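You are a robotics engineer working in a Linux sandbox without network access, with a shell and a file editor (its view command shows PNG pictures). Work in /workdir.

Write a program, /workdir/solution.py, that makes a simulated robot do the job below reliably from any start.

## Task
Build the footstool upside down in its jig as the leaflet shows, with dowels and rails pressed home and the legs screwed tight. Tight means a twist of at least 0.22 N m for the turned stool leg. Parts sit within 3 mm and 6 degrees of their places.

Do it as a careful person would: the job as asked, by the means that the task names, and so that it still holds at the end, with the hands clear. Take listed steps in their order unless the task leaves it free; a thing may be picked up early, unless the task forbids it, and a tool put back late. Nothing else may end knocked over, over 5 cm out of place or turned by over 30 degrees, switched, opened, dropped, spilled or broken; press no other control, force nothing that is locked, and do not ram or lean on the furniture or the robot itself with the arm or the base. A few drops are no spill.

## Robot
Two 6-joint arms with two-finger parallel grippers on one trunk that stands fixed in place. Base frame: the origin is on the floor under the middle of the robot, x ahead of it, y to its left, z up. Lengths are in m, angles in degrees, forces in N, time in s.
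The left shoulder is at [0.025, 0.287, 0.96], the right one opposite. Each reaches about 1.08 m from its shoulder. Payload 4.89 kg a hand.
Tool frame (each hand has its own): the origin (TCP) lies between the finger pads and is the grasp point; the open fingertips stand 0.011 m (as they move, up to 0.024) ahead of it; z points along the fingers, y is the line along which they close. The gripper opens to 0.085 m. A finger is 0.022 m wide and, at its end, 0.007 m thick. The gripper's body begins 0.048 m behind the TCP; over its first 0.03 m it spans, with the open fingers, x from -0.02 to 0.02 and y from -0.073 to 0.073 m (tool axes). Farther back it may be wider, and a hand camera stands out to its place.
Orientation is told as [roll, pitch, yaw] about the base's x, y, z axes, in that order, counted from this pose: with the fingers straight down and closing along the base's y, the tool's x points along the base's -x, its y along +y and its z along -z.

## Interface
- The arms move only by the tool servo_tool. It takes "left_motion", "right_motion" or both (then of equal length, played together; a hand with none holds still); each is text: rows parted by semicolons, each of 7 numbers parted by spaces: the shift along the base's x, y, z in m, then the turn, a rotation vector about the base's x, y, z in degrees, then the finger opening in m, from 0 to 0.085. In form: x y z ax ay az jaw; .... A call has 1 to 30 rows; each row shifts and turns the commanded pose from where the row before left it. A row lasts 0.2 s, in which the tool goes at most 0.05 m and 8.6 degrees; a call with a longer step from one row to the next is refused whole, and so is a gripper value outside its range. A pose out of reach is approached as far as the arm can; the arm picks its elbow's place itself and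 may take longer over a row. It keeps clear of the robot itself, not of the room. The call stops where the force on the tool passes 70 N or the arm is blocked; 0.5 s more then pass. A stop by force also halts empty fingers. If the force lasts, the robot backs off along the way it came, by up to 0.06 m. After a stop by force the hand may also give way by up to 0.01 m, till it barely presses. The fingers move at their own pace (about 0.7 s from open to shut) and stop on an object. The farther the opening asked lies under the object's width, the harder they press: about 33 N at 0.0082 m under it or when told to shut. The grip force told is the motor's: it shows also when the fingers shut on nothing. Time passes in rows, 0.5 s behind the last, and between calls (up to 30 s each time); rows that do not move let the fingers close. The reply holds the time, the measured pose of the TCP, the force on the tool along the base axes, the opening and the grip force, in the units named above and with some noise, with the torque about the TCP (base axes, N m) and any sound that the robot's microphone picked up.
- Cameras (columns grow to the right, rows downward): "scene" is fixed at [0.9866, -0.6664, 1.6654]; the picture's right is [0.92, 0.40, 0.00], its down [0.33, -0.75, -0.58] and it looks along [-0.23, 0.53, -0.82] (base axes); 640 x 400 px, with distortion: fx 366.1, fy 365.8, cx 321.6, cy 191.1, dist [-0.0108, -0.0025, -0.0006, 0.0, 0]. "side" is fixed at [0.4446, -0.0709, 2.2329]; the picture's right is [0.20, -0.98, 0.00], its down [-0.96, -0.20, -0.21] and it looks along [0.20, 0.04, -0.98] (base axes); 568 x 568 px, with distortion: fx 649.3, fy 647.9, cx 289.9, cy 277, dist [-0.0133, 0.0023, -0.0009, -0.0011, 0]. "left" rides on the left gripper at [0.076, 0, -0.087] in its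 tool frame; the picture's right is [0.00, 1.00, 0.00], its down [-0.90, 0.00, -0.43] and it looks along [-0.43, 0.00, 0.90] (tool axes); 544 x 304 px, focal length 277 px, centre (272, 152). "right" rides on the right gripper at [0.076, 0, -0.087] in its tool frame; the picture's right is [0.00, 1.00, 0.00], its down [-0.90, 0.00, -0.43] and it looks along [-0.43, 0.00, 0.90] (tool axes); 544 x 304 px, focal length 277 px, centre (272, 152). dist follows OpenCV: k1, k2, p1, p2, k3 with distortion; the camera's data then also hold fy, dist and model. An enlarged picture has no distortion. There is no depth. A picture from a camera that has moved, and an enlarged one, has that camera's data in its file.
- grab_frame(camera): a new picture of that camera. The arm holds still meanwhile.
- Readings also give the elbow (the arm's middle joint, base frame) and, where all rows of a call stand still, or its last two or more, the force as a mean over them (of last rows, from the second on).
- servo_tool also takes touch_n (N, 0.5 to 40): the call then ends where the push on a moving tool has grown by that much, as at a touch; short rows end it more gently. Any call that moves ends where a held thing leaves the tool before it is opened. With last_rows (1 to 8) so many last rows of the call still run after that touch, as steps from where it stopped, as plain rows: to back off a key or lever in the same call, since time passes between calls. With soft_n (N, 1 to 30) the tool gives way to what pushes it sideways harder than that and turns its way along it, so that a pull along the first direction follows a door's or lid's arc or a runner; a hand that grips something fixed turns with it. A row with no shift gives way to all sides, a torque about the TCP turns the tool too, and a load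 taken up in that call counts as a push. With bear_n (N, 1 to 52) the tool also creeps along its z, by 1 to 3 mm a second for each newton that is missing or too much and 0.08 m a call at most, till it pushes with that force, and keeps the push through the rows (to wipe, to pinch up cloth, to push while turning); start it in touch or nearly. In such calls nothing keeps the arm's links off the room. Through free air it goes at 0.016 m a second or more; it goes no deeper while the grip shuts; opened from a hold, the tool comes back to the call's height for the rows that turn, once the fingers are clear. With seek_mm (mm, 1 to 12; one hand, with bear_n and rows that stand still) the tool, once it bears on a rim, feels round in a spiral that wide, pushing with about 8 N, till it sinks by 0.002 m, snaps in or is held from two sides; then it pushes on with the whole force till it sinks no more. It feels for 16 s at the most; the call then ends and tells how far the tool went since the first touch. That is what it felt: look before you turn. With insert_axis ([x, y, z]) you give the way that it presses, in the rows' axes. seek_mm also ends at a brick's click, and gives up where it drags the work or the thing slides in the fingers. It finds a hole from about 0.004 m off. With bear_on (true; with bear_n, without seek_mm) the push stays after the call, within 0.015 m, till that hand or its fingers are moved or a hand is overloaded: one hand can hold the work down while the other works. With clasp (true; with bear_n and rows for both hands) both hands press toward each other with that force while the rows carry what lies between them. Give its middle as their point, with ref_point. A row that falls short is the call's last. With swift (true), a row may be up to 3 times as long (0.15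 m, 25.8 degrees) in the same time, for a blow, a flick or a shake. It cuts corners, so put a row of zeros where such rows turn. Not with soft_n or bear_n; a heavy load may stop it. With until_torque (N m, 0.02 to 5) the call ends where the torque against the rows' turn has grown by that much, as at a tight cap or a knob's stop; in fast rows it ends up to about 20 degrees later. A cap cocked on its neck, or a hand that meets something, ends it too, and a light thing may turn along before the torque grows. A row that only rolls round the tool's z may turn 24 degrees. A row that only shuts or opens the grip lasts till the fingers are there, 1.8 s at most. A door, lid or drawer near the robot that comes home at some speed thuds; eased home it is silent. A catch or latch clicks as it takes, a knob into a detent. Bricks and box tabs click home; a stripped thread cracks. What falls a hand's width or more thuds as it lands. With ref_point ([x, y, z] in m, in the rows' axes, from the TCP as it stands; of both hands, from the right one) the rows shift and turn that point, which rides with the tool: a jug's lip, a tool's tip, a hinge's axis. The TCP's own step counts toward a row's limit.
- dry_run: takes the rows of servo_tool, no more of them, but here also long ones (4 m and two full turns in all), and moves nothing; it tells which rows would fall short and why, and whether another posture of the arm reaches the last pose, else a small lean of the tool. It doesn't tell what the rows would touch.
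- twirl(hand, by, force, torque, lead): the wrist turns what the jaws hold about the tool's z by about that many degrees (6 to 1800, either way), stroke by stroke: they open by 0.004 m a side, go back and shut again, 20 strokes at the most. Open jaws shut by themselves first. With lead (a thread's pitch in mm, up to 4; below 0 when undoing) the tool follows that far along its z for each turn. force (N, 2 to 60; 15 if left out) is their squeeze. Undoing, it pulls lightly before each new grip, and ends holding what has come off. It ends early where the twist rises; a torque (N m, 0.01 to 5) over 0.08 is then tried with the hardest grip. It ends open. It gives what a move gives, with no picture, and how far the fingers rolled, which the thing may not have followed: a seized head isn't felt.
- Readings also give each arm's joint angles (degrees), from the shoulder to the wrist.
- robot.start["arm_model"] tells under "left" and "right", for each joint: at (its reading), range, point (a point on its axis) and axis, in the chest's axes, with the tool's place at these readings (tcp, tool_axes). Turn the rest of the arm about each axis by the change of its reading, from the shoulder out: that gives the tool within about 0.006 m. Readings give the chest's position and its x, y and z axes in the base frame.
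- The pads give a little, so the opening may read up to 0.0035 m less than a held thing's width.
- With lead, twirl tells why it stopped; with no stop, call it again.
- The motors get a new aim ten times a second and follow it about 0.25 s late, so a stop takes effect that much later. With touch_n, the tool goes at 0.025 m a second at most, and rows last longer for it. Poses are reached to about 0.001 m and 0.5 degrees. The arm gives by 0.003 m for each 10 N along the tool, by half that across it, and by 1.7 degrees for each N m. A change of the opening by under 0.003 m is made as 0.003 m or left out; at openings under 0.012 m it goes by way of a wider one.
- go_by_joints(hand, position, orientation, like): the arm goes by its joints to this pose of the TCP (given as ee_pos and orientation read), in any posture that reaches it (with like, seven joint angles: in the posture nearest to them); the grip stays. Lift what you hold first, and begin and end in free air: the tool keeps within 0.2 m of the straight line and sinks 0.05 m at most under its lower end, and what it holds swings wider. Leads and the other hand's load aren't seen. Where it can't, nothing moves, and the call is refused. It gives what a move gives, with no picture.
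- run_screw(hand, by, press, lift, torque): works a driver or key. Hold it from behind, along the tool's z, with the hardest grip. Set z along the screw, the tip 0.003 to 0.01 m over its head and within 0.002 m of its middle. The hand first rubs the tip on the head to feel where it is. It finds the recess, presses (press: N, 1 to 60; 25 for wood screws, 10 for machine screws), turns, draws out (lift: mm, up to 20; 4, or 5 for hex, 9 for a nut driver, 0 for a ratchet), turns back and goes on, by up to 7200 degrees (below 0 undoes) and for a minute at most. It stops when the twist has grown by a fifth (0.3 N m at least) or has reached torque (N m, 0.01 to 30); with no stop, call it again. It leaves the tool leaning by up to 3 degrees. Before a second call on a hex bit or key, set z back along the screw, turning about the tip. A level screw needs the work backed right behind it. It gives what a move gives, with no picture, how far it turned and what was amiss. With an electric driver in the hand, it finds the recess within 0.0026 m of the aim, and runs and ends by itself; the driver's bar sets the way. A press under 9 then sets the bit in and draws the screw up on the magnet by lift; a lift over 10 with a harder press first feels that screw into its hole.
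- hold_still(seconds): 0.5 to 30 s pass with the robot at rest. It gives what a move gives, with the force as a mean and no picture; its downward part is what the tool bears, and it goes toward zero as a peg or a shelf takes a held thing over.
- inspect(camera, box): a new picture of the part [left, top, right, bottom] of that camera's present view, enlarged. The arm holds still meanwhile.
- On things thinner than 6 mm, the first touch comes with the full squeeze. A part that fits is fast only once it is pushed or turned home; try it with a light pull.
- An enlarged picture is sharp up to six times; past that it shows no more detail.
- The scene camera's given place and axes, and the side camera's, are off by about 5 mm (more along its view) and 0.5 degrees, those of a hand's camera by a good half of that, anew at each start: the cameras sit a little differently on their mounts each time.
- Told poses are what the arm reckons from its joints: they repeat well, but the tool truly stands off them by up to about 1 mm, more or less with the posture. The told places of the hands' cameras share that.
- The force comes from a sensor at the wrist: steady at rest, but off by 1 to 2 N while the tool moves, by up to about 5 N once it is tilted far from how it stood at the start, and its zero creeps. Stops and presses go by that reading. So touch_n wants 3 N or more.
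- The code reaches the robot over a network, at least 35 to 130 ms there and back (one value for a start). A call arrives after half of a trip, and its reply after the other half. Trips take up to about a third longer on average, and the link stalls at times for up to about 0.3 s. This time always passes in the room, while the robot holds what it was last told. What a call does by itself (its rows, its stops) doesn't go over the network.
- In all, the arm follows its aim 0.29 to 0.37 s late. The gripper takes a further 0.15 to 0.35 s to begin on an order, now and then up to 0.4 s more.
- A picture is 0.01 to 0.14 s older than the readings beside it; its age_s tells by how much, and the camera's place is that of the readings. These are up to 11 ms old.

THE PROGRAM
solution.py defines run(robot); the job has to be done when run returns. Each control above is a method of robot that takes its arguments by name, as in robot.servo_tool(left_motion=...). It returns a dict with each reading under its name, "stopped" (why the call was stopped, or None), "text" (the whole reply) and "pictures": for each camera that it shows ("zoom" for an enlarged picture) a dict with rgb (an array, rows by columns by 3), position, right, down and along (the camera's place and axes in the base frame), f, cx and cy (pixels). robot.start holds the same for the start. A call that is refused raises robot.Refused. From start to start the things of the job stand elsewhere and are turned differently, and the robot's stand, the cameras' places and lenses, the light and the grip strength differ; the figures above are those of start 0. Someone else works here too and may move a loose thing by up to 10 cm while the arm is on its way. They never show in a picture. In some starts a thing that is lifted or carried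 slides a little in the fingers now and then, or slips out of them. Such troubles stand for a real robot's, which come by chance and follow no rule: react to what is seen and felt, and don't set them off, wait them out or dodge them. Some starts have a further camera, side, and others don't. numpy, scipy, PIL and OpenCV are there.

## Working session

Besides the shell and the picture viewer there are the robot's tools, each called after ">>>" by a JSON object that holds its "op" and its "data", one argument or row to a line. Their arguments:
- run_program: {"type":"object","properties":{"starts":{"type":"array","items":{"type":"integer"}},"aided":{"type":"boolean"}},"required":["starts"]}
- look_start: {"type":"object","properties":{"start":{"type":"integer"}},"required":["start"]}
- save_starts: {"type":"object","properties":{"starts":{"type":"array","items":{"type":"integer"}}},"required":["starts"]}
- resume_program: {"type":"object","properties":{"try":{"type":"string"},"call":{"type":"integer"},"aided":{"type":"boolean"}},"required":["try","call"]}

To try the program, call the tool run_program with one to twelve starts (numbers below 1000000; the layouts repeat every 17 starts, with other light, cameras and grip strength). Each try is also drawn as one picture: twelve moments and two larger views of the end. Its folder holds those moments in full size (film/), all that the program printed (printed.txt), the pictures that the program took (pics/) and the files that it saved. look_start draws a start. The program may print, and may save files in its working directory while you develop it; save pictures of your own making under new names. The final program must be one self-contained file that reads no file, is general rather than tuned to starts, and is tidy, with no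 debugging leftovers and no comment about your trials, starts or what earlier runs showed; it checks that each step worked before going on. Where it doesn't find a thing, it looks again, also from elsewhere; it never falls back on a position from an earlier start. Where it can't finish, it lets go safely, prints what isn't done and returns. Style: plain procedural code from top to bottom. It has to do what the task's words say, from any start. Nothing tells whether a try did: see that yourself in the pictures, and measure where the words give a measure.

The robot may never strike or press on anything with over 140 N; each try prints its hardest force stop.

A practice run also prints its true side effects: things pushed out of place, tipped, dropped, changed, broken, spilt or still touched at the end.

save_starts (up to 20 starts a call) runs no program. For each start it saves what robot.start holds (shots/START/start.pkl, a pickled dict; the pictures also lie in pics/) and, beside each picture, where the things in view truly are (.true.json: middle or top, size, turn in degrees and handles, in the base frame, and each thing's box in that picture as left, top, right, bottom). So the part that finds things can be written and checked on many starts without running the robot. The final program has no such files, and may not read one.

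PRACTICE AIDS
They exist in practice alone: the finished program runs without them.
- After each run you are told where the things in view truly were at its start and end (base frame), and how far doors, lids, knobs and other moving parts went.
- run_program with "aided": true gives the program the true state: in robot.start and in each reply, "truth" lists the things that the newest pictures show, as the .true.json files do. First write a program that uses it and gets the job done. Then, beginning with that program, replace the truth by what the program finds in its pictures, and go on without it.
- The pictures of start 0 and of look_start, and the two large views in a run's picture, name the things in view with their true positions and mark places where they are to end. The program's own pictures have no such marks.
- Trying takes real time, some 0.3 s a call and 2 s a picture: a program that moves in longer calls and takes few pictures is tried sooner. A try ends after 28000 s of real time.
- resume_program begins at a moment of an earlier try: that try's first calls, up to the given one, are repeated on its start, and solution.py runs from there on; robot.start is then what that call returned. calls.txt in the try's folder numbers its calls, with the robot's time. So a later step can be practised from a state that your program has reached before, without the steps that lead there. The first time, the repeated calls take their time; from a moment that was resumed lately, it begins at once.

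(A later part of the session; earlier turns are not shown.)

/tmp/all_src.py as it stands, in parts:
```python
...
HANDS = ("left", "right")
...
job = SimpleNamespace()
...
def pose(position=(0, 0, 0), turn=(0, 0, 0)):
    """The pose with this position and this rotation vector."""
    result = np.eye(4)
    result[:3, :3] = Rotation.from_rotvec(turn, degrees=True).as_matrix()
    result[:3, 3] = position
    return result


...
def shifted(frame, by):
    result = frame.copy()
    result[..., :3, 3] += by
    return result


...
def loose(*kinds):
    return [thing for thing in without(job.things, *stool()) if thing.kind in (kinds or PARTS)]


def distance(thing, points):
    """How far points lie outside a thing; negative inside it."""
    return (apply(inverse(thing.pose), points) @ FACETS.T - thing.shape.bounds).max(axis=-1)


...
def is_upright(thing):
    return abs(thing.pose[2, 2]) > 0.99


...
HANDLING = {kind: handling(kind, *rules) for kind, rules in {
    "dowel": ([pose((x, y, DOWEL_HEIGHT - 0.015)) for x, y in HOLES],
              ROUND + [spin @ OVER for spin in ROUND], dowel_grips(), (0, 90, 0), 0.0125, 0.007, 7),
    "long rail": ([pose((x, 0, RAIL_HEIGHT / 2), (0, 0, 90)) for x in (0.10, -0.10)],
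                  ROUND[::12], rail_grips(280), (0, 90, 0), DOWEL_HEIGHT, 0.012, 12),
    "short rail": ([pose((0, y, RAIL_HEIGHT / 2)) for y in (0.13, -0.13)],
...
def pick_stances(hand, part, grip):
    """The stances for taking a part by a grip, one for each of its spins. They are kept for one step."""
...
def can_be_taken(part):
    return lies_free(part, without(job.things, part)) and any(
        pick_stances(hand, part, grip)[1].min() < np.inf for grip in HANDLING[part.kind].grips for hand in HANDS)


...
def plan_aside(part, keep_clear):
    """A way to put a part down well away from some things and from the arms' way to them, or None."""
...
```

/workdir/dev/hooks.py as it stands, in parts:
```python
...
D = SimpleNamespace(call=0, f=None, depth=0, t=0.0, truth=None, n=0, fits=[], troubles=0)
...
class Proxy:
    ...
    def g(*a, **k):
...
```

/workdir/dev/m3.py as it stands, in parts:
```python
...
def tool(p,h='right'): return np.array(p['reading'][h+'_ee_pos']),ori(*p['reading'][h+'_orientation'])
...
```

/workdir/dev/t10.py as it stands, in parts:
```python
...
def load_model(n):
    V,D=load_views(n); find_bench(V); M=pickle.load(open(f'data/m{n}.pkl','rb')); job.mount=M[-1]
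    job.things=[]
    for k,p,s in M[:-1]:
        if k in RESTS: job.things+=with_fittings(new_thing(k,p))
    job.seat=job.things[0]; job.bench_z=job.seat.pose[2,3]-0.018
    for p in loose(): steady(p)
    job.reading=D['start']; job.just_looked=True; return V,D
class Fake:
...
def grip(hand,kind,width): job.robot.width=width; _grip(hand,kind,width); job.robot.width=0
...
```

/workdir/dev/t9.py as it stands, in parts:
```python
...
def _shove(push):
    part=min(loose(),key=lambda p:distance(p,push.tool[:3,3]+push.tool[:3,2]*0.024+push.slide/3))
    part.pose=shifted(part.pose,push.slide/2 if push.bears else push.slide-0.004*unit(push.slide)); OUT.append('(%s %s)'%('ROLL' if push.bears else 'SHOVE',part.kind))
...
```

```bash
cd /workdir && cat dev/t10.py; cat dev/pre_stress.py; cat dev/pre_drag.py; cat dev/build.py; cat dev/hooks.py
```

```text
"""The whole build on a kinematic fake robot, vision stubbed."""
import sys; sys.path.insert(0,'dev')
import lib
from lib import *
import io, contextlib, traceback
def load_model(n):
    V,D=load_views(n); find_bench(V); M=pickle.load(open(f'data/m{n}.pkl','rb')); job.mount=M[-1]
    job.things=[]
    for k,p,s in M[:-1]:
        if k in RESTS: job.things+=with_fittings(new_thing(k,p))
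    job.seat=job.things[0]; job.bench_z=job.seat.pose[2,3]-0.018
    for p in loose(): steady(p)
    job.reading=D['start']; job.just_looked=True; return V,D
class Fake:
    class Refused(Exception): pass
    rows=0; calls=0; width=0; turns=0; unreach=0
    def servo_tool(self,left_motion=None,right_motion=None,**k):
        hand='left' if left_motion else 'right'; r=dict(job.reading,stopped=None,text='snap' if k.get('touch_n',0)>30 else ''); t=tool_now(hand); self.calls+=1
        for row in (left_motion or right_motion).split(';'):
            v=np.array(row.split(),float); assert length(v[:3])<0.05 and length(v[3:6])<8.6 and 0<=v[6]<=0.085,v
            t=shifted(turned(t,v[3:6],t[:3,3]),v[:3]); self.rows+=1
            if not solve_arm(hand,t)[1]: self.unreach+=1
        r[hand+'_ee_pos']=t[:3,3].tolist(); r[hand+'_orientation']=Rotation.from_matrix((t@inverse(FINGERS_DOWN))[:3,:3]).as_euler('xyz',degrees=True).tolist()
        if not holds(hand): r[hand+'_grip_width']=max(v[6],self.width if v[6]==0 else 0)
        r[hand+'_wrist_torque']=[0,0,0.4*(v[6]==0)]
        if 'until_torque' in k:
            self.turns+=1
            if self.turns%2==0: r['stopped']='torque'
        return r
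_grip=grip_firmly
def grip(hand,kind,width): job.robot.width=width; _grip(hand,kind,width); job.robot.width=0
lib.grip_firmly=grip
lib.look=lambda hand,*a: None
lib.fit=lambda part,*a,**k: part
lib.has_changed=lambda *a: False
lib.follow_seat=lambda v: None
lib.stool_views=lambda *a: []
lib.find_in_hand=lambda v: None
lib.height_in=lambda *a: 0.001
def _stock(views,area,thorough):
    if missing('block') and job.hid and not any(distance(l,job.hid[0][:3,3]+0.02*UP)<0.01 for l in loose('leg')): job.things.append(new_thing('block',job.hid.pop()))
lib.take_stock=_stock
_drag=drag
def drag_(push):
    part=min(loose(),key=lambda p:distance(p,push.tool[:3,3]+push.tool[:3,2]*0.024)); _drag(push); part.pose=shifted(part.pose,push.slide); print('drag')
lib.drag=drag_
_pw=post_watcher
def pw(*a):
    r=_pw(*a); job.unwatched+=not r; return r
lib.post_watcher=pw
def report(n):
    V,D=load_model(n); job.robot=Fake(); job.hid=[]; job.unwatched=0; t=time.time()
    if missing('block'):
        b=max((t for t in truth(D) if t['name']=='bored corner block'),key=lambda t:min(length(p.pose[:3,3]-t['centre']) for p in loose('block')))
        job.hid=[pose(b['centre'],(0,0,b['yaw']))]
    o=io.StringIO()
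    with contextlib.redirect_stdout(o):
        try: build(); clear_hands(); print(park('left'),park('right'))
        except Exception: print(traceback.format_exc())
    return f"== {n} {time.time()-t:.0f}s calls {job.robot.calls} rows {job.robot.rows} unreach {job.robot.unreach} unwatched {job.unwatched} left {sum(not p.done for p in job.places)} "+o.getvalue()[-900:].replace('\n',' | ')
if __name__=='__main__':
    import multiprocessing as mp
    cv2.setNumThreads(1)
    with mp.Pool(2) as p:
        for r in p.imap(report,eval(sys.argv[1])): print(r,flush=True)
_send, _next = send, next_step
S = SimpleNamespace(rng=np.random.default_rng(), left={"dowel": 2, "long rail": 1, "short rail": 1, "block": 2, "leg": 1},
                    p={"dowel": 0.3, "long rail": 0.45, "short rail": 0.45, "block": 0.4, "leg": 0.35}, fails=0)
def send(hand, steps, **o):
    if holds(hand) and not o and len(steps) > 10 and length(np.sum(steps, axis=0)[:3]) > 0.06:
        hold = job.hold; kind = hold.part.kind
        if S.left[kind] and S.rng.random() < S.p[kind]:
            S.left[kind] -= 1
            k = int(S.rng.integers(2, len(steps) - 1))
            _send(hand, steps[:k])
            job.hold, job.things = None, without(job.things, hold.part)
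            job.opening[hand] = hold.width + 0.012
            _send(hand, list(steps[k:k + 2]) + still(2))
            spot = (tool_now(hand) @ inverse(hold.grip))[:3, 3]
            log("TEST DROP", kind, mm(spot))
            job.opening[hand] = 0.0
            raise Trouble(f"test: {kind} let fall", spot)
    return _send(hand, steps, **o)
def next_step():
    ok = _next()
    S.fails = 0 if ok else S.fails + 1
    if S.fails >= 2:
        todo = open_places(); kind = todo[0].kind
        log("TEST STUCK", kind, len(todo)); print("STUCK on", kind, len(todo))
        for p in todo:
            p.done = True
            if kind == "block":
                job.places[[q is p for q in job.places].index(True) + 4].done = True
        PARTS[kind] -= missing(kind); S.fails = 0
        return True
    return ok
def build():
    for kind in ("block", "dowel"):
        for part in loose(kind):
            if kind == "block" and part.pose[0, 3] > 1.06 or kind == "dowel" and not is_upright(part):
                log("DRAG", about(part), can_be_taken(part))
                push = plan_drag(part)
                log(push)
                if push: drag(push)
"""python dev/build.py [final] [state=RUN/CALL] [stop=EXPR] [verbose] [pre=FILE] [wrap=a,b]"""
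import sys,glob,base64
a=dict((x.split('=',1)+[''])[:2] for x in sys.argv[1:])
src=''.join(open(f).read() for f in sorted(glob.glob('/workdir/src/*.py')))
if 'final' not in a:
    st=''
    if 'state' in a:
        r,c=a['state'].rsplit('/',1); d=glob.glob(f'/workdir/runs/{r}*')[0]
        st=base64.b64encode(open(f'{d}/state/{int(c):04d}.bin','rb').read()).decode()
    pre=open(a['pre']).read() if 'pre' in a else ''
    src+=f"\n\nSTATE = {st!r}\nSTOP_WHEN = {a.get('stop','')!r}\nVERBOSE = {'verbose' in a}\nPRELUDE = {pre!r}\nEXTRA_WRAPS = {[x for x in a.get('wrap','').split(',') if x]!r}\n"+open('/workdir/dev/hooks.py').read()
compile(src,'s','exec')
open('/workdir/solution.py','w').write(src.rstrip()+'\n')
print(len(src.split('\n')),'lines')


# ================================================================ DEV HOOKS (not part of the final program)
import base64, io, os, pickle, time, traceback, zlib
np.set_printoptions(precision=4, suppress=True, linewidth=200)
D = SimpleNamespace(call=0, f=None, depth=0, t=0.0, truth=None, n=0, fits=[], troubles=0)
_GRIPS = [g for k in HANDLING for g in HANDLING[k].grips]
_IDS = {id(s): ("s", k) for k, s in SHAPES.items()} | {id(g): ("g", i) for i, g in enumerate(_GRIPS)}


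class _P(pickle.Pickler):
    def persistent_id(self, o):
        return _IDS.get(id(o))


class _U(pickle.Unpickler):
    def persistent_load(self, p):
        return SHAPES[p[1]] if p[0] == "s" else _GRIPS[min(p[1], len(_GRIPS) - 1)]


def dumps(o):
    b = io.BytesIO(); _P(b).dump(o); return zlib.compress(b.getvalue())


def loads(b):
    return _U(io.BytesIO(zlib.decompress(b))).load()


def snapshot(full=False):
    keep = {id(t): t.stances for t in job.things}
    for t in job.things: t.stances = {}
    s = {k: v for k, v in vars(job).items() if k not in ("robot", "plain", "reading", "inset")}
    s["reading"] = {k: v for k, v in job.reading.items() if k not in ("pictures", "arm_model")}
    if full:
        s["inset"] = np.uint8(np.clip(job.inset / CELL, 0, 255))
        s["plain"] = {h: {k: (np.zeros(v.shape, np.uint8) if k == "rgb" else v) for k, v in job.plain[h].items()} for h in HANDS}
    s["call"] = D.call
    b = dumps(s)
    for t in job.things: t.stances = keep[id(t)]
    return b


def log(*a):
    if D.f:
        D.f.write(f"[{D.call} t={D.t:.0f} cpu={time.process_time():.0f}] " + "  " * D.depth + " ".join(str(x) for x in a) + "\n"); D.f.flush()


def mm(v):
    return "(" + ",".join(f"{x*1000:.1f}" for x in np.ravel(v)) + ")"


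def dg(v):
    return "(" + ",".join(f"{x:.1f}" for x in np.ravel(v)) + ")"


class Proxy:
    def __init__(self, robot):
        self.r, self.start, self.Refused = robot, robot.start, robot.Refused

    def __getattr__(self, name):
        def call(**kw):
            try:
                r = getattr(self.r, name)(**kw)
            except self.r.Refused as e:
                log("REFUSED", name, e); raise
            D.call += 1; D.t = r.get("t", D.t)
            if r.get("truth"): D.truth = r["truth"]
            opts = {k: v for k, v in kw.items() if not k.endswith("motion")}
            if name not in ("grab_frame", "inspect"):
                hand = kw.get("hand") or ("left" if "left_motion" in kw else "right")
                heard = [l for l in r["text"].split("\n") if "heard" in l]
                if r["stopped"] or heard or opts or VERBOSE:
                    log("~", name, hand, opts, "STOP:" + r["stopped"] if r["stopped"] else "", heard or "", "p", mm(r[hand + "_ee_pos"]), "F", dg(r[hand + "_force"]),
                        "M", np.round(r[hand + "_wrist_torque"], 2), "w", mm(r[hand + "_grip_width"]))
            return r
        return call


def truth_of(kind, p):
    key = {"dowel": "dowel", "long rail": "long", "short rail": "short", "block": "block", "leg": "leg"}[kind]
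    c = [t for t in (D.truth or []) if key in t["name"] and "centre" in t]
    if not c: return ""
    t = min(c, key=lambda t: length(np.array(t["centre"]) - p))
    return f"truth{mm(t['centre'])} tilt {t.get('tilt')} yaw {t.get('yaw')}"


def about(part):
    c = apply(part.pose, (part.shape.corners.max(0) + part.shape.corners.min(0)) / 2)
    return f"{part.kind}{mm(c)} z{np.round(part.pose[:3, 2], 3)} " + truth_of(part.kind, c)


def wrap(name, before=None, after=None):
    if name not in globals(): return
    f = globals()[name]

    def g(*a, **k):
        if before: log(name, before(*a, **k))
        D.depth += 1
        try:
            r = f(*a, **k)
        except Trouble as e:
            D.depth -= 1; log(name, "TROUBLE", e.args[0]); raise
        D.depth -= 1
        if after:
            s = after(r, *a, **k)
            if s is not None: log(name, "->", s)
        return r
    globals()[name] = g


def fits():
    if not D.fits: return ""
    b = max(D.fits, key=lambda t: getattr(t, "merit", t.score + 0.3 * t.firmness))
    return f"[{len(D.fits)}: s{b.score:.2f} f{b.firmness:.2f} n{b.evidence}]" if b.score > 0.15 else ""


def record(tag, views, extra=None):
    D.fits = []
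    if D.f:
        os.makedirs("rec", exist_ok=True)
        open(f"rec/{D.call:04d}_{tag}.pkl", "wb").write(pickle.dumps(dict(
            state=snapshot(), views=[(v.hand, v.call, v.reading, v.correction, v.picture) for v in views], extra=extra, truth=D.truth)))
    return ""


def _tag_view(v, hand, picture):
    v.call, v.reading = D.call, {k: x for k, x in job.reading.items() if k not in ("pictures", "arm_model", "truth", "text")}
    v.picture = {k: x for k, x in picture.items() if k != "rgb"}
    v.rgb = picture["rgb"]


def grip_text(grip):
    return f"grip(cost {grip.cost:.1f} tilt {np.degrees(np.arccos(-grip.pose[2, 2])):.0f} p{mm(grip.pose[:3, 3])} lean {length(turn_between(np.eye(4), grip.askew)):.0f})"


def install():
    wrap("read_picture", None, _tag_view)
    wrap("survey", lambda: "", lambda r: "\n   " + "\n   ".join(about(t) for t in loose()) + f"\n   missing {[(k, missing(k)) for k in RESTS if missing(k)]} seat {mm(job.seat.pose[:3, 3])}")
    wrap("look_again", lambda s: mm(s), lambda r, s: f"missing {[(k, missing(k)) for k in RESTS if missing(k)]}\n   " + "\n   ".join(about(t) for t in loose() if length(t.pose[:2, 3] - s[:2]) < 0.2))
    wrap("take_stock", lambda v, *a: record("stock", v) + str(len(v)))
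    wrap("pick", lambda p: f"{p.hand} {about(p.part)} {grip_text(p.grip)} cost {p.cost:.1f} goal {mm(p.goal[:3, 3])}", lambda r, p: f"width {mm(job.hold.width)} " + D.seen)
    wrap("has_changed", lambda v, s: record("changed", [v], s), lambda r, *a: r or None)
    wrap("fit", None, lambda r, t, v, *a, **k: setattr(D, "seen", f"look s{r.score:.2f} n{r.evidence} moved {mm(r.pose[:3, 3] - t.pose[:3, 3])}"))
    wrap("put_down", lambda g: mm(g[:3, 3]))
    wrap("set_in", lambda pl, g: f"{pl.kind} {mm(g[:3, 3])}", lambda r, pl, g: about(pl.part))
    wrap("post_watcher", None, lambda r, h, *a: f"{r} {mm((tool_now(h) @ CAMERA)[:3, 3])}")
    wrap("stool_views", None, lambda r, *a: "corr " + " ".join(mm(apply(v.correction, a[2][:3, 3]) - a[2][:3, 3]) for v in r[:2]) + f" seat {mm(job.seat.pose[:3, 3])} yaw {turn_between(np.eye(4), job.seat.pose)[2]:.2f}")
    wrap("find_in_hand", lambda v, *a: record("hand", v), lambda r, *a: f"{about(job.hold.part)} off {mm((inverse(job.hold.planned) @ job.hold.grip)[:3, 3])} {dg(turn_between(np.eye(4), inverse(job.hold.planned) @ job.hold.grip))} " + fits())
    wrap("height_in", lambda pl, v, *a: record("height", v, ([p is pl for p in job.places].index(True), len(a))), lambda r, pl, v, *a: None if r is None and not a and not fits() else ("None" if r is None else mm(r)) + " " + fits())
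    wrap("fit", None, lambda r, *a, **k: D.fits.append(r))
    wrap("fit", None, lambda r, t, v, *a, **k: f"{t.kind} moved {mm(r.pose[:3, 3] - t.pose[:3, 3])} {dg(turn_between(t.pose, r.pose))} score {r.score:.2f} firm {r.firmness:.2f} ev {r.evidence}" if len(v) <= 3 else None)
    wrap("press", lambda pl, s, f: f"{pl.kind} {s[0]} {f}")
    wrap("shove", lambda p: f"{p.bears} {p.hand} {mm(p.tool[:3, 3])} z{p.tool[:3, 2]} slide {mm(p.slide)}")
    wrap("screw_tight", lambda pl, *a: "")
    wrap("twist_on", None, lambda r, *a: round(r, 2))
    wrap("is_home", None, lambda r, pl, *a: f"{r} {about(pl.part)}")
    wrap("clear_hands", lambda: setattr(D, "troubles", D.troubles + 1) or "")
    wrap("park", lambda h: h)
    wrap("stand_aside", lambda t, *a: [x.kind for x in t], lambda r, *a: r)
    wrap("plan_regrip", lambda *a: "")
    for name in EXTRA_WRAPS:
        wrap(name, lambda *a, **k: "", lambda r, *a, **k: str(r)[:80].replace("\n", " "))
    step = globals()["next_step"]

    def next_step_():
        os.makedirs("state", exist_ok=True)
        open(f"state/{D.call:04d}.bin", "wb").write(snapshot(True))
        log("=== STEP", {k: sum(int(p.done) for p in job.places if p.kind == k) for k in PARTS})
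        if STOP_WHEN and eval(STOP_WHEN): raise SystemExit
        return step()
    globals()["next_step"] = next_step_


_real_run = run


def run(robot):
    D.f = open("dbg.txt", "w")
    D.truth = robot.start.get("truth")
    install()
    if STATE:
        def restore():
            s = loads(base64.b64decode(STATE))
            s["inset"] = np.float32(s["inset"]) * CELL
            D.call = s.pop("call"); s.pop("reading")
            vars(job).update(s)
        globals()["survey"] = restore
        robot.start.setdefault("pictures", {})
    try:
        exec(PRELUDE, globals())
        _real_run(Proxy(robot))
    except SystemExit:
        pass
    except Exception:
        log(traceback.format_exc()); print(traceback.format_exc()[-1500:])
    log("END", {k: sum(int(p.done) for p in job.places if p.kind == k) for k in PARTS})
```

```bash
cd /workdir && cat src/30_views.py src/40_fitting.py src/50_finding.py
```

```text
# ---------------------------------------------------------------- pictures

# Views keep their tones and slopes as whole numbers, with this many steps to one.
TONE_STEPS, SLOPE_STEPS = 127, 8000


def camera_pose(view):
    return view.correction @ view.told @ job.mount[view.hand]


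def project(view, points):
    """Pixels and depths of points."""
    local = apply(inverse(camera_pose(view)), points)
    depth = np.maximum(local[..., 2], 1e-4)
    return view.focal * local[..., :2] / depth[..., None] + view.centre, depth


def sample(image, pixels):
    """The image's values at pixels; zero outside it."""
    flat = np.resize(pixels.astype(np.float32), (pixels.size // 2048 + 1, 1024, 2))
    values = cv2.remap(image, flat, None, cv2.INTER_LINEAR).reshape(-1, *image.shape[2:])
    return values[:pixels.size // 2].reshape(pixels.shape[:-1] + image.shape[2:])


def read_picture(hand, picture):
    """A view: the picture's tones, slopes and warmth of colour, and how far off the robot covers it."""
    told = np.eye(4)
    told[:3, :3] = Rotation.from_matrix(np.column_stack([picture[k] for k in ("right", "down", "along")])).as_matrix()
    told[:3, 3] = tool_now(hand)[:3, 3] - apply(told, inverse(CAMERA)[:3, 3])
    rgb = cv2.GaussianBlur(picture["rgb"].astype(np.float32), (0, 0), 0.7)
    view = SimpleNamespace(hand=hand, told=told, correction=np.eye(4), focal=picture["f"],
                           centre=np.array([picture["cx"], picture["cy"]]) - 0.5)
    view.tones = np.uint8(TONE_STEPS * np.log(rgb / 40 + 1) + 0.5)
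    level = cv2.GaussianBlur(rgb.mean(axis=2), (0, 0), 1.5)[..., None] + 40
    view.slopes = [np.int16(cv2.Sobel(rgb, cv2.CV_32F, k, 1 - k, scale=SLOPE_STEPS / 8) / level) for k in (1, 0)]
    robot = np.full(rgb.shape[:2], 9.0, dtype=np.float32)
    centres, radii = map(np.concatenate, zip(*map(robot_balls, HANDS)))
    depths = project(view, centres)[1]
    for k in np.argsort(-depths):
        if depths[k] > radii[k] + 0.012:
            rim = unit(np.cross(centres[k] - told[:3, 3], circle(12) @ told[:3, :3].T))
            outline = project(view, centres[k] + rim * (1.1 * radii[k] + 0.0015))[0]
            cv2.fillConvexPoly(robot, np.int32(np.clip(outline, -5000, 5000)), float(depths[k] - radii[k]))
    view.robot, view.seen = np.float16(robot), robot > 8
    view.warmth = np.float16(np.log((rgb[..., 0] + 4) / (rgb[..., 2] + 4)))
    sort_colours(view)
    return view


def sort_colours(view):
    """Four masks: where the view is free of the robot, where it shows bare bench, where wood, and how much it
    shows something slim that is warmer in colour than its surroundings."""
    warmth = np.float32(view.warmth) - job.bench_warmth[view.hand]
    slim = cv2.morphologyEx(warmth, cv2.MORPH_TOPHAT, cv2.getStructuringElement(cv2.MORPH_ELLIPSE, (15, 15)))
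    masks = np.dstack([view.seen, warmth < 0.22, warmth > 0.46, np.minimum(slim / 0.15, 1)])
    view.masks = np.uint8(255 * masks * view.seen[..., None])


def look(hand, target=None, radius=0.0):
    """A new view from a hand's camera; with a target, enlarged to a ball of that radius round it."""
    if target is None:
        return read_picture(hand, job.robot.grab_frame(camera=hand)["pictures"][hand])
    plain = job.plain[hand]
    size = np.array(plain["rgb"].shape[1::-1], dtype=float)
    local = apply(inverse(tool_now(hand) @ CAMERA @ job.mount[hand]), target)
    middle = plain["f"] * local[:2] / local[2] + (plain["cx"], plain["cy"])
    half = size / 2 * np.clip(plain["f"] * radius / local[2] / (size[1] / 2), 1 / 6, 1)
    middle = np.clip(middle, half, size - half)
    reply = job.robot.inspect(camera=hand, box=[*(middle - half).tolist(), *(middle + half).tolist()])
    return read_picture(hand, reply["pictures"]["zoom"])


def sweep(lanes, rows):
    """Views of the bench from above: for each lane (y) and row (the camera's x, the x looked at)."""
    views = []
    for hand in HANDS:
        own = [y for y in lanes if (y > 0.03) == (hand == "left")]
        if own:
            make_way(hand)
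        for k, (x, looked_at, aside) in enumerate(rows):
            for y in own[::1 if k % 2 else -1]:
                eyes = [np.array([x - back, y + aside, job.bench_z + 0.41]) for back in (0, 0.04, 0.08)]
                if aim_camera(hand, eyes, (looked_at, y + aside, job.bench_z)):
                    views.append(look(hand))
    return views


def look_round(point, height, hands=HANDS):
    """Views of a point from several sides."""
    views = []
    for hand in hands:
        make_way(hand)
        toward = unit((BASE[hand] - point) * (1, 1, 0))
        for yaw in (-55, 55) if len(hands) > 1 else (-110, -40, 40, 110):
            eyes = [point + apply(pose(turn=(0, 0, share * yaw)), 0.6 * rise * toward) + rise * UP
                    for rise in (height, height + 0.06, height + 0.12) for share in (1, 0.7)]
            if aim_camera(hand, eyes, point):
                views.append(look(hand))
    return views


# ---------------------------------------------------------------- fitting shapes to pictures

# How far from the outline edges are sought, round by round.
REACHES = (0.003, 0.002, 0.001, 0.0005)


def outline(thing, eye):
    """Points and directions of those edges and contours of a thing that face the eye."""
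    eye = apply(inverse(thing.pose), eye)
    points, tangents, face, other_face = thing.shape.edges.transpose(1, 0, 2)
    to_eye = unit(eye - points)
    facing = np.maximum(dot(face, to_eye), dot(other_face, to_eye)) > 0.08
    points, tangents = [points[facing]], [tangents[facing]]
    if len(thing.shape.profile):
        height, radius, outward, upward = thing.shape.profile.T[..., None]
        toward = unit(eye * (1, 1, 0))
        share = (radius - upward * (eye[2] - height) / outward) / (length(eye[:2]) + 1e-9)
        seen = np.abs(share[:, 0]) < 0.95
        for side in (1, -1):
            out = share * toward + side * np.sqrt(np.maximum(1 - share ** 2, 0)) * np.cross(UP, toward)
            points.append((radius * out + height * UP)[seen])
            tangents.append((outward * UP - upward * out)[seen])
    return apply(thing.pose, np.vstack(points)), np.vstack(tangents) @ thing.pose[:3, :3].T


def visible_outline(thing, view, things):
    """The outline that a view shows, as points and the normals of their planes of sight."""
    eye = camera_pose(view)[:3, 3]
    points, tangents = outline(thing, eye)
    pixels, depths = project(view, points)
    normals = np.cross(unit(points - eye), tangents)
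    keep = (length(normals) > 0.3) & np.all((pixels > 4) & (pixels < np.array(view.seen.shape[::-1]) - 5), axis=1)
    keep[keep] = view.robot[tuple(np.int32(pixels[keep, ::-1].T + 0.5))] > depths[keep] - 0.002
    if keep.any():
        keep[keep] = ~hidden(points[keep], eye, without(things, thing))
    return points[keep], unit(normals[keep])


def edge_matches(view, points, normals, reach):
    """Looks across each outline point for the nearest edge in the picture.

    Gives the normals in pixels per metre, the edges' offsets in pixels and how plain they are (0 to 1)."""
    pixels, depths = project(view, points)
    across = normals @ camera_pose(view)[:3, :2]
    scale = view.focal / depths / length(across)
    across = unit(across)
    width = np.clip(reach * scale, 1.0, 12)[:, None]
    steps = np.arange(-np.ceil(2 * width.max()) - 1, np.ceil(2 * width.max()) + 1.1, 0.75)
    dx, dy = (sample(slope, pixels[:, None] + steps[:, None] * across[:, None]) / SLOPE_STEPS for slope in view.slopes)
    nx, ny = across.T[..., None, None]
    contrast, askew = length(dx * nx + dy * ny), length(dx * ny - dy * nx)
    before, at, after = contrast[:, :-2], contrast[:, 1:-1], contrast[:, 2:]
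    offsets = steps[1:-1] + 0.375 * (after - before) / np.maximum(2 * at - before - after, 1e-9)
    plain = np.maximum(at - 1.5 * askew[:, 1:-1], 0) * ((at >= before) & (at > after))
    plain = plain ** 2 / (plain ** 2 + 0.025 ** 2)
    best = np.arange(len(points)), (plain * np.exp(-0.5 * (steps[1:-1] / width) ** 2)).argmax(axis=1)
    return normals * scale[:, None], np.where(plain[best] > 0, offsets[best], 0), plain[best]


def twist_rows(points, normals, frame):
    """How a shift and a turn in a frame's axes, about its origin, move outline points across their edges."""
    normals = normals @ frame[:3, :3]
    return np.hstack([normals, np.radians(np.cross(apply(inverse(frame), points), normals))])


def twist_of(frame):
    return np.concatenate([frame[:3, 3], turn_between(np.eye(4), frame)])


def robust_step(rows, offsets, weights, spread, drift, tolerance):
    """Least squares that shuns outliers; the unknowns, already off by drift, stay within about spread."""
    step = np.zeros(rows.shape[1])
    for _ in range(4):
        weighted = rows.T * weights / (1 + ((offsets - rows @ step) / tolerance) ** 2) ** 2
        step = np.linalg.solve(weighted @ rows + np.diag(spread ** -2.0), weighted @ offsets - drift / spread ** 2)
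    return step


def best_motion(group, views, things, spread, reaches, frame):
    """The motion that puts a rigid group of things on its edges in the views.

    The spread is how far it may go along and about the frame's axes. The score tells how much of the
    outline is then seen, and the firmness the same for the direction of motion that is shown worst."""
    spread, moved = np.array(spread, dtype=float), np.eye(4)
    others = without(things, *group)
    for reach in reaches:
        copies = [new_thing(thing.kind, frame @ moved @ inverse(frame) @ thing.pose) for thing in group]
        found = [(points, *edge_matches(view, points, normals, reach))
                 for view in views for thing in copies if in_view(view, thing)
                 for points, normals in [visible_outline(thing, view, others + copies)] if len(points)]
        if not found:
            return SimpleNamespace(motion=np.eye(4), score=0.0, firmness=0.0, evidence=0, witnesses=0)
        points, normals, offsets, plain = map(np.concatenate, zip(*found))
        rows = twist_rows(points, normals, frame)
        step = robust_step(rows, offsets, plain, spread, twist_of(moved), np.maximum(2 * reach * length(normals), 1.2))
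        moved = pose(step[:3], step[3:]) @ moved
    support = plain * np.exp(-((offsets - rows @ step) / (0.8 + 0.0005 * length(normals))) ** 4)
    shown, possible = ((rows.T * weights) @ rows + np.diag(spread ** -2.0) for weights in (support, 1))
    return SimpleNamespace(motion=frame @ moved @ inverse(frame), score=support.sum() / (len(points) + 15),
                           firmness=np.linalg.eigvals(np.linalg.solve(possible, shown)).real.min(),
                           evidence=len(points), witnesses=sum(len(match[0]) > 12 for match in found))


def fit(thing, views, spread, reaches=REACHES, frame=None):
    """A copy of a thing, moved onto its edges. Its score falls where bare bench shows through it."""
    frame = pose(thing.pose[:3, 3]) if frame is None else frame
    result = best_motion([thing], views, job.things, spread, reaches, frame)
    fitted = new_thing(thing.kind, result.motion @ thing.pose)
    fitted.score = result.score - 2 * bench_share(fitted, views)
    fitted.firmness, fitted.evidence, fitted.witnesses = result.firmness, result.evidence, result.witnesses
    return fitted


def in_view(view, thing):
    pixel, depth = project(view, thing.pose[:3, 3])
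    margin = view.focal * thing.shape.radius / depth
    return depth > 0.02 and np.all((pixel > -margin) & (pixel < np.array(view.seen.shape[::-1]) + margin))


def bench_share(thing, views):
    """How much of the room that a thing should fill shows bare bench in the views."""
    points = apply(thing.pose, thing.shape.core)
    seen, bench, _, _ = sum((sample(view.masks, project(view, points)[0]).sum(axis=0) / 255
                             for view in views if in_view(view, thing)), np.zeros(4))
    return bench / (seen + 5)


def warmer_by(dowel, views, others):
    """How much warmer in colour a dowel shows than what lies on both its sides and beyond one of its ends. It
    does not count where a known thing of that colour is right behind."""
    axis, contrasts = apply(dowel.pose, np.linspace(-0.011, 0.011, 8)[:, None] * UP), []
    alike = [thing for thing in others if thing.kind in ("dowel", "stop")]
    for view in (view for view in views if in_view(view, dowel)):
        eye = camera_pose(view)[:3, 3]
        side = unit(np.cross(axis[0] - eye, dowel.pose[:3, 2]))
        ends = axis[[0, -1]] + np.outer((-0.011, 0.011), unit(np.cross(side, axis[0] - eye)))
        own = ~hidden(axis, eye, others) & ~hidden(axis + 0.02 * unit(axis - eye), eye, alike)
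        lines = axis[own] + np.array([-0.0085, 0, 0.0085])[:, None, None] * side
        pixels = project(view, np.vstack([*lines, ends]))[0]
        if lines.shape[1] > 2 and sample(view.masks, pixels)[:, 0].min() > 250:
            warmth = sample(np.float32(view.warmth), pixels)
            left, inside, right = np.median(warmth[:-2].reshape(3, -1), axis=1)
            contrasts.append(inside - max(left, right, warmth[-2:].min()))
    return np.median(contrasts + [0.0])


def calibrate(seat_thing, views):
    """Finds how the cameras sit on their mounts, together with the seat's pose."""
    spread = np.array([0.01, 0.01, 0.01, 0.01, 0.01, 2] + [0.005, 0.005, 0.008, 0.5, 0.5, 0.5] * 2)
    for reach in (0.006, 0.005, 0.004, 0.003, 0.002, 0.002, 0.001, 0.001, 0.0005, 0.0005):
        found = []
        for view in views:
            points, normals = visible_outline(seat_thing, view, job.things)
            if len(points):
                normals, offsets, plain = edge_matches(view, points, normals, reach)
                rows = np.zeros((len(points), 3, 6))
                rows[:, 0] = twist_rows(points, normals, seat_thing.pose)
                rows[:, 1 + HANDS.index(view.hand)] = -twist_rows(points, normals, camera_pose(view))
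                found.append((rows.reshape(-1, 18), offsets, plain, np.maximum(2 * reach * length(normals), 1.2)))
        rows, offsets, plain, tolerance = map(np.concatenate, zip(*found))
        drift = np.concatenate([np.zeros(6)] + [twist_of(job.mount[hand]) for hand in HANDS])
        seat_step, *mount_steps = (pose(*step) for step in
                                   robust_step(rows, offsets, plain, spread, drift, tolerance).reshape(3, 2, 3))
        seat_thing.pose = seat_thing.pose @ seat_step
        job.mount = {hand: job.mount[hand] @ step for hand, step in zip(HANDS, mount_steps)}


# ---------------------------------------------------------------- finding things on the bench

# The bench is mapped in cells and layers; a map's rows run along x and its columns along y.
CELL, LAYER = 0.0015, 0.003
MAP_CORNER = np.array([0.45, -0.85])
MAP_SIZE = (620, 1180)

# How each kind may rest: its turn from upright, the turn after which it looks the same from above,
# and how far its pose may differ from that (along and about x, y and z).
LEVEL = (0.004, 0.004, 0.0015, 0.2, 0.2, 4)
UPRIGHT = (0.004, 0.004, 0.0015, 3, 3, 4)
LYING = (0.004, 0.004, 0.0001, 0.2, 0.2, 8)
LOOSE = (0.005, 0.005, 0.005, 8, 8, 8)
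RESTS = {
    "seat": [((0, 0, 0), 180, LEVEL)],
    "leaflet": [((0, -60, 0), 90, (0.01, 0.01, 0.01, 0.2, 4, 2))],
    "leg holder": [((0, 0, 0), 180, LEVEL)],
    "dowel holder": [((0, 0, 0), 180, LEVEL)],
    "long rail": [((0, 0, 0), 180, UPRIGHT), ((90, 0, 0), 360, LOOSE)],
    "short rail": [((0, 0, 0), 180, UPRIGHT), ((90, 0, 0), 360, LOOSE)],
    "leg": [((0, 0, 0), 1, UPRIGHT), ((0, 91, 0), 360, LOOSE), ((180, 0, 0), 1, UPRIGHT)],
    "block": [((0, 0, 0), 360, UPRIGHT), ((90, 0, 0), 180, LOOSE), ((-84.9, 35.2, 35.2), 360, LOOSE)],
    "dowel": [((0, 0, 0), 1, UPRIGHT), ((0, 90, 0), 180, LYING)],
}
SUPPORTS = (0, 0.011, 0.018, 0.024, 0.033, 0.042, 0.051, 0.06)


def cells(points):
    """The map's rows and columns at these places."""
    return np.clip(np.int32((points[..., :2] - MAP_CORNER) / CELL + 0.5), 0, np.array(MAP_SIZE) - 1)


def level_map(views, z):
    """What the views show at one height: where a thing could be, what is slim, and the edges, as doubled angles."""
    seen, bench, slim, first, second = totals = np.zeros((5, *MAP_SIZE), dtype=np.float32)
    for view in views:
        camera = camera_pose(view)
        corners = (grid((0, view.seen.shape[1]), (0, view.seen.shape[0])) - view.centre) / view.focal
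        rays = np.column_stack([corners, np.ones(4)]) @ camera[:3, :3].T
        reach = np.clip(rays * (camera[2, 3] - z) / np.maximum(-rays[:, 2:], 0.01), -0.6, 0.6)
        low, high = (pick(cells(camera[:3, 3] + reach), axis=0) for pick in (np.min, np.max))
        if np.all(high - low > 5):
            lens = np.array([[view.focal, 0, view.centre[0]], [0, view.focal, view.centre[1]], [0, 0, 1]])
            x, y = MAP_CORNER + low * CELL
            to_view = lens @ inverse(camera)[:3] @ np.array([[0, CELL, x], [CELL, 0, y], [0, 0, z], [0, 0, 1]])
            tones, masks = (cv2.warpPerspective(image, to_view, (high - low)[::-1].tolist(),
                                                flags=cv2.INTER_LINEAR | cv2.WARP_INVERSE_MAP)
                            for image in (view.tones, view.masks))
            dx, dy = (cv2.Sobel(tones, cv2.CV_32F, k, 1 - k, scale=1 / 8 / TONE_STEPS) for k in (0, 1))
            xx, yy, xy = (cv2.transform(product, np.ones((1, 3))) for product in (dx * dx, dy * dy, dx * dy))
            masks = [masks[..., k] * np.float32(1 / 255) for k in (0, 1, 3)]
            weight = cv2.erode(masks[0], np.ones((5, 5))) / (xx + yy + 0.05 ** 2)
            for total, share in zip(totals, (*masks, (xx - yy) * weight, 2 * xy * weight)):
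                total[low[0]:high[0], low[1]:high[1]] += share
    bare = bench > 0.3 + 0.12 * seen
    return SimpleNamespace(room=(seen > 0.9) & ~bare, bare=bare, slim=np.uint8(255 * slim / (seen + 0.7)),
                           edges=np.int8(np.dstack([first, second]) * (127 / (seen[..., None] + 1))))


def level_maps(views):
    """A function that gives the map of a layer, counted from the floor."""
    return functools.lru_cache(None)(lambda layer: level_map(views, layer * LAYER))


def find_bench(views):
    """Notes the bench top's colour in each camera, how far each cell lies inside it, and its front edge."""
    job.bench_warmth = {hand: np.median([np.percentile(np.float32(view.warmth[view.seen]), 20)
                                         for view in views if view.hand == hand]) for hand in HANDS}
    for view in views:
        sort_colours(view)
    bare = cv2.morphologyEx(np.uint8(level_map(views, job.bench_z).bare), cv2.MORPH_OPEN, np.ones((31, 31)))
    patches = [rim for rim in cv2.findContours(bare, cv2.RETR_EXTERNAL, cv2.CHAIN_APPROX_SIMPLE)[0]
               if cv2.contourArea(rim) * CELL ** 2 > 0.02]
    if not patches:
        raise Trouble("the bench is not to be seen", None)
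    top = cv2.fillConvexPoly(np.zeros_like(bare), np.int32(cv2.boxPoints(cv2.minAreaRect(np.vstack(patches)))), 1)
    job.inset = cv2.distanceTransform(np.pad(top, 1), cv2.DIST_L2, 5)[1:-1, 1:-1] * CELL
    job.bench_front = MAP_CORNER[0] + CELL * np.flatnonzero(top.any(axis=1))[0]


def height_map(things):
    """How high the things stand over the bench, cell by cell."""
    heights = np.zeros(MAP_SIZE, dtype=np.float32)
    for thing in sorted(things, key=top_of):
        footprint = cv2.convexHull(cells(apply(thing.pose, thing.shape.corners))[:, ::-1].copy())
        cv2.fillConvexPoly(heights, footprint, top_of(thing) - job.bench_z)
    return heights


def top_of(thing):
    return apply(thing.pose, thing.shape.corners)[:, 2].max()


def bottom_of(thing):
    return apply(thing.pose, thing.shape.corners)[:, 2].min()


def proposals(kind, rest, support, spots, free, levels, count):
    """The poses that show their outline best, at the given spots, over free cells and at the support's height."""
    turn, period, _ = rest
    thing = new_thing(kind, pose(turn=turn))
    thing.pose[2, 3] = job.bench_z + support - bottom_of(thing)
    points, tangents = outline(thing, np.array([0.001, 0.002, 100.0]))
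    keep = (points[:, 2] < job.bench_z + 0.24) & (np.abs(tangents[:, 2]) < 0.8)
    points, tangents = (part[keep][::keep.sum() // 50 + 1] for part in (points, tangents))
    z = round(np.median(points[:, 2]) / LAYER)
    layers, layer_of = np.unique(z + 2 * np.round((points[:, 2] / LAYER - z) / 2), return_inverse=True)
    core = apply(thing.pose, thing.shape.core)
    core = core[np.abs(core[:, 2] - z * LAYER) < 0.013]
    core = core[::len(core) // 24 + 1] * (0.9, 0.9, 1)
    room, stride = levels(z).room & free, min(1 + int(thing.shape.radius / 0.06), 2)
    middle = np.zeros(3) if kind != "leaflet" else points.mean(axis=0) * (1, 1, 0)
    spots = np.argwhere((spots & (cv2.dilate(np.uint8(room), np.ones((3, 3))) > 0))[::stride, ::stride]) * stride
    places, spots = spots * CELL + MAP_CORNER, spots @ (MAP_SIZE[1], 1)
    edges = np.array([cv2.GaussianBlur(np.int16(levels(layer).edges), (0, 0), 0.6 * stride) for layer in layers])
    best, yaws = np.zeros(len(spots)), np.zeros(len(spots))

    def around(image, chosen, offsets, layer=0):
        steps = np.int32(np.round(offsets[:, :2] / CELL)) @ (MAP_SIZE[1], 1) + layer * room.size
        return image.take(spots[chosen, None] + steps, axis=0, mode="clip")

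    for yaw in np.arange(-period // 2, period // 2, min(np.degrees(1.6 * stride * CELL / thing.shape.radius), 15)):
        spin = pose(turn=(0, 0, yaw))
        fits = np.arange(len(spots))
        for probes in (core[::5], core):
            fits = fits[around(room.ravel(), fits, apply(spin, probes - middle)).mean(axis=1) > 0.7]
        x, y = unit(apply(spin, tangents)[:, :2]).T
        across = np.float32(np.column_stack([y * y - x * x, -2 * x * y]) / 127 / len(points))
        scores = np.tensordot(around(edges.reshape(-1, 2), fits, apply(spin, points - middle), layer_of), across)
        if kind == "dowel":
            scores += 0.4 / 255 * around(levels(z).slim.ravel(), fits, apply(spin, core)).mean(axis=1)
        better = scores > best[fits]
        best[fits[better]], yaws[fits[better]] = scores[better], yaw
    found = []
    while len(found) < count and len(best) and best.max() > 0.1:
        k = best.argmax()
        found.append((best[k], pose((*places[k], 0), (0, 0, yaws[k])) @ pose(-middle) @ thing.pose))
        best[length(places - places[k]) < min(0.5 * thing.shape.radius, 0.015)] = 0
    return found


def with_fittings(thing):
    """A thing with what is fixed to it: the seat's studs and the jig's stops, or a holder's pegs."""
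    fittings = []
    if thing.kind == "seat":
        fittings += [("stud", pose((x, y, STUD_HEIGHT / 2))) for x, y in STUDS]
        fittings += [("stop", pose((x, y, -0.0125))) for x, y in grid((-0.1315, 0.1315), (-0.045, 0.045))]
        fittings += [("stop", pose((x, y, -0.0125), (0, 0, 90))) for x, y in grid((-0.05, 0.05), (-0.1615, 0.1615))]
    if thing.kind == "leg holder":
        fittings += [("peg", pose((x, 0, 0.014))) for x in np.arange(-1.5, 2) * 0.068]
    thing.fittings = [new_thing(kind, thing.pose @ place) for kind, place in fittings]
    return [thing] + thing.fittings


def overlaps(thing, things):
    """Whether a thing reaches well into one of the others. Pins do not count, as they fit into bores."""
    def inside(a, b):
        return np.mean(distance(a, apply(b.pose, b.shape.core)) < -0.001) > 0.08

    pins = ("peg",) if thing.kind == "dowel" else ("peg", "dowel") if "rail" in thing.kind else ("peg", "stud")
    return any(inside(thing, other) or inside(other, thing) for other in things if other.kind not in pins
               and length(other.pose[:3, 3] - thing.pose[:3, 3]) < other.shape.radius + thing.shape.radius)


def candidates(kind, rests, supports, askew, views, levels, area, count):
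    """Things of a kind, resting in one of these ways at one of these heights, fitted to the views. One that lies
    askew may be propped up by anything within its reach."""
    heights = height_map([thing for thing in job.things if thing.kind != "leg" or is_upright(thing)])
    within_reach = cv2.dilate(heights, np.ones((int(1.5 * SHAPES[kind].radius / CELL) | 1,) * 2))
    things = []
    for rest in rests:
        props = within_reach if askew or kind == "leg" and rest[2] is LOOSE else heights
        found = []
        for support in supports if kind in PARTS else (0,):
            free = heights < support + 0.004
            spots = area & free & (props > support - 0.004) & (job.inset > (0.06 if kind == "leaflet" else 0))
            if spots.any():
                found += proposals(kind, rest, support, spots, free | askew, levels, count)
        found.sort(key=lambda pair: -pair[0])
        found = found[:(2 + askew + 2 * (kind == "dowel")) * count]
        things += [settle(kind, frame, LOOSE if askew else rest[2], views) for _, frame in found]
    things.sort(key=lambda thing: -thing.score)
    for share in (1, 0.6, 0.3) if askew else ():
        things = sorted((jolt(thing, views) for thing in things[:int(2 * share * count)]), key=lambda thing: -thing.score)
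    return things


def jolt(thing, views):
    """The best fit that is met by jolting a thing's pose at random, again and again."""
    half = thing.shape.corners.max(axis=0)
    swing = np.minimum(np.degrees(0.012 / length(half * (1 - np.eye(3)))), 25)
    for _ in range(12):
        frame = thing.pose @ pose(job.chance.normal(0, 0.002 + 0.12 * half), job.chance.normal(0, swing))
        thing = max(thing, settle(thing.kind, frame, LOOSE, views), key=lambda thing: thing.score)
    return thing


def turn_holes_right(rail_thing, views):
    """Turns the model of a rail over if its holes show on the other side."""
    both = [fit(new_thing(rail_thing.kind, rail_thing.pose @ pose(turn=(roll, 0, 0))), views, LOOSE, REACHES[2:])
            for roll in (0, 180)]
    if (both[1].score - 0.3) * both[1].evidence > (both[0].score - 0.3) * both[0].evidence + 12:
        rail_thing.pose = both[1].pose


def is_upright(thing):
    return abs(thing.pose[2, 2]) > 0.99


def is_supported(thing, others):
    """Whether a thing touches the bench or other things on all sides of its middle."""
    def points_of(body):
        return apply(body.pose, np.vstack([body.shape.edges[:, 0], body.shape.corners]))

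    own, middle = points_of(thing), thing.pose[:3, 3]
    touching = [own[own[:, 2] < job.bench_z + 0.003]]
    for other in others:
        if distance(other, middle) < thing.shape.radius + 0.005:
            theirs = points_of(other)
            touching += [own[distance(other, own) < 0.003], theirs[distance(thing, theirs) < 0.003]]
    return ((np.vstack(touching) - middle) @ circle(16).T).max(axis=0, initial=-1).min() > -0.003


def weigh(thing, views, others):
    """Adds to a fitted thing's score: for a dowel's colour, as its edges are faint on the seat; against a part
    that hangs in the air; and against one that has been reached for in vain."""
    if thing.kind == "dowel":
        thing.score += np.clip(warmer_by(thing, views, others), 0, 0.15)
    thing.score -= 0.15 * (thing.kind in PARTS and not is_supported(thing, others))
    thing.score -= 0.07 * sum(length(miss - thing.pose[:3, 3]) < 0.012 for miss in job.misses)
    return thing


def settle(kind, frame, spread, views):
    """A thing fitted from a rough pose. One that has sunk into the bench or into another thing loses score."""
    thing = fit(new_thing(kind, frame), views, spread, (max(0.04 * SHAPES[kind].radius, 0.003), 0.003, 0.0015, 0.0005))
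    thing.score -= overlaps(thing, job.things) + (kind in PARTS) * 50 * max(job.bench_z - bottom_of(thing) - 0.002, 0)
    return weigh(thing, views, job.things)


def missing(kind):
    return PARTS.get(kind, 1) - sum(thing.kind == kind for thing in job.things)


def identify(views, area, thorough):
    """Adds the things that the model of the bench lacks, the plainest first."""
    levels = level_maps(views)
    for least_score, rests, supports, askew in ((0.56, 1, SUPPORTS[:1], False), (0.56, 3, SUPPORTS, False),
                                                (0.44 if thorough else 0.52, 3, SUPPORTS, True)):
        for kind in filter(missing, PARTS if askew else RESTS):
            for thing in candidates(kind, RESTS[kind][:rests], supports, askew, views, levels, area, missing(kind) + 3):
                plain = thing.score > least_score and thing.firmness > 0.12 if kind in PARTS else thing.score > 0.46
                if missing(kind) and plain and thing.witnesses > 2 and not overlaps(thing, job.things):
                    job.things += with_fittings(thing)
```

```bash
cd /workdir && python - <<'E'
s=open('dev/t10.py').read()
a=s.index('_drag=drag'); b=s.index('_pw=post_watcher')
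s=s[:a]+'''_shove=shove
def shove_(push):
    part=min(loose(),key=lambda p:distance(p,push.tool[:3,3]+push.tool[:3,2]*0.024)); _shove(push); part.pose=shifted(part.pose,push.slide); print('shove')
lib.shove=shove_
'''+s[b:]
s=s.replace("job.reading=D['start'];","job.reading=D['start']; job.misses=[];")
open('dev/t10.py','w').write(s)
E
export OMP_NUM_THREADS=1 OPENBLAS_NUM_THREADS=1; timeout 570 python dev/t10.py "range(17)" 2>&1 | cut -c1-420
```

```text
== 0 27s calls 432 rows 4584 unreach 24 unwatched 0 left 0 True True | 
== 1 31s calls 448 rows 4700 unreach 20 unwatched 0 left 0 True True | 
== 2 37s calls 453 rows 4889 unreach 10 unwatched 0 left 0 True True | 
== 3 41s calls 474 rows 5137 unreach 10 unwatched 0 left 0 shove | True True | 
== 4 32s calls 453 rows 4894 unreach 0 unwatched 0 left 0 True True | 
== 5 31s calls 455 rows 4754 unreach 10 unwatched 0 left 0 True True | 
== 6 43s calls 453 rows 4871 unreach 20 unwatched 0 left 0 True True | 
== 7 146s calls 336 rows 3616 unreach 0 unwatched 0 left 5 Looking again: no block is to be had. | Looking again: no block is to be had. | Looking again: no block is to be had. | Looking again: no block is to be had. | Looking again: no block is to be had. | Looking again: no block is to be had. | Looking again: no block is to be had. | True True | 
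== 8 45s calls 457 rows 4843 unreach 10 unwatched 0 left 0 True True | 
== 9 38s calls 447 rows 4814 unreach 10 unwatched 0 left 0 True True | 
== 10 42s calls 432 rows 4533 unreach 10 unwatched 0 left 0 True True | 
== 11 58s calls 465 rows 4877 unreach 22 unwatched 0 left 0 True True | 
== 12 46s calls 447 rows 4791 unreach 10 unwatched 0 left 0 True True | 
== 13 32s calls 438 rows 4497 unreach 10 unwatched 0 left 0 True True | 
== 14 45s calls 438 rows 4633 unreach 10 unwatched 0 left 0 True True | 
== 15 49s calls 472 rows 4947 unreach 10 unwatched 0 left 0 True True | 
== 16 37s calls 454 rows 5026 unreach 0 unwatched 0 left 0 True True | 
```

```bash
cd /workdir && cat > dev/d11.py <<'E'
import sys; sys.path.insert(0,'dev')
from t10 import *
np.set_printoptions(precision=3,suppress=True)
for n in eval(sys.argv[1]):
    V,D=load_model(n); job.robot=Fake(); job.hid=[]; job.unwatched=0
    for b in loose('block'):
        print(n,b.pose[:3,3],b.pose[:3,2],b.pose[:3,1],can_be_taken(b))
        if not is_upright(b):
            ok=[(round(g.cost,1),g.width,h,round(float(pick_stances(h,b,g)[1].min()),1)) for g in HANDLING['block'].grips for h in HANDS if pick_stances(h,b,g)[1].min()<np.inf]
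            print(len(ok),ok[:8])
            t=time.time(); p=plan_aside(b,[job.seat,b]); print('aside',p and (p.cost,p.goal[:3,3],p.goal[:3,2],p.grip.cost),time.time()-t)
            print([ (x.kind,x.pose[:3,3]) for x in job.things if distance(x,b.pose[:3,3])<0.12 and x is not b])
E
export OMP_NUM_THREADS=1 OPENBLAS_NUM_THREADS=1; python dev/d11.py "[7,15]"
```

```text
7 [ 0.662 -0.067  0.756] [-0.  0.  1.] [0.487 0.873 0.   ] True
7 [ 0.833 -0.134  0.756] [ 0. -0.  1.] [0.971 0.24  0.   ] True
7 [ 1.096 -0.163  0.756] [-0. -0.  1.] [0.946 0.324 0.   ] False
7 [ 0.919 -0.399  0.753] [ 0. -0.  1.] [-0.379 -0.925 -0.   ] True
15 [ 0.638 -0.404  0.756] [0. 0. 1.] [ 0.942  0.335 -0.   ] True
15 [ 1.074 -0.252  0.756] [-0. -0.  1.] [-0.998 -0.057 -0.   ] False
15 [ 0.747 -0.269  0.756] [-0.  0.  1.] [ 0.974 -0.228  0.   ] True
15 [ 0.645 -0.154  0.756] [-0. -0.  1.] [-0.055  0.999  0.   ] True
```

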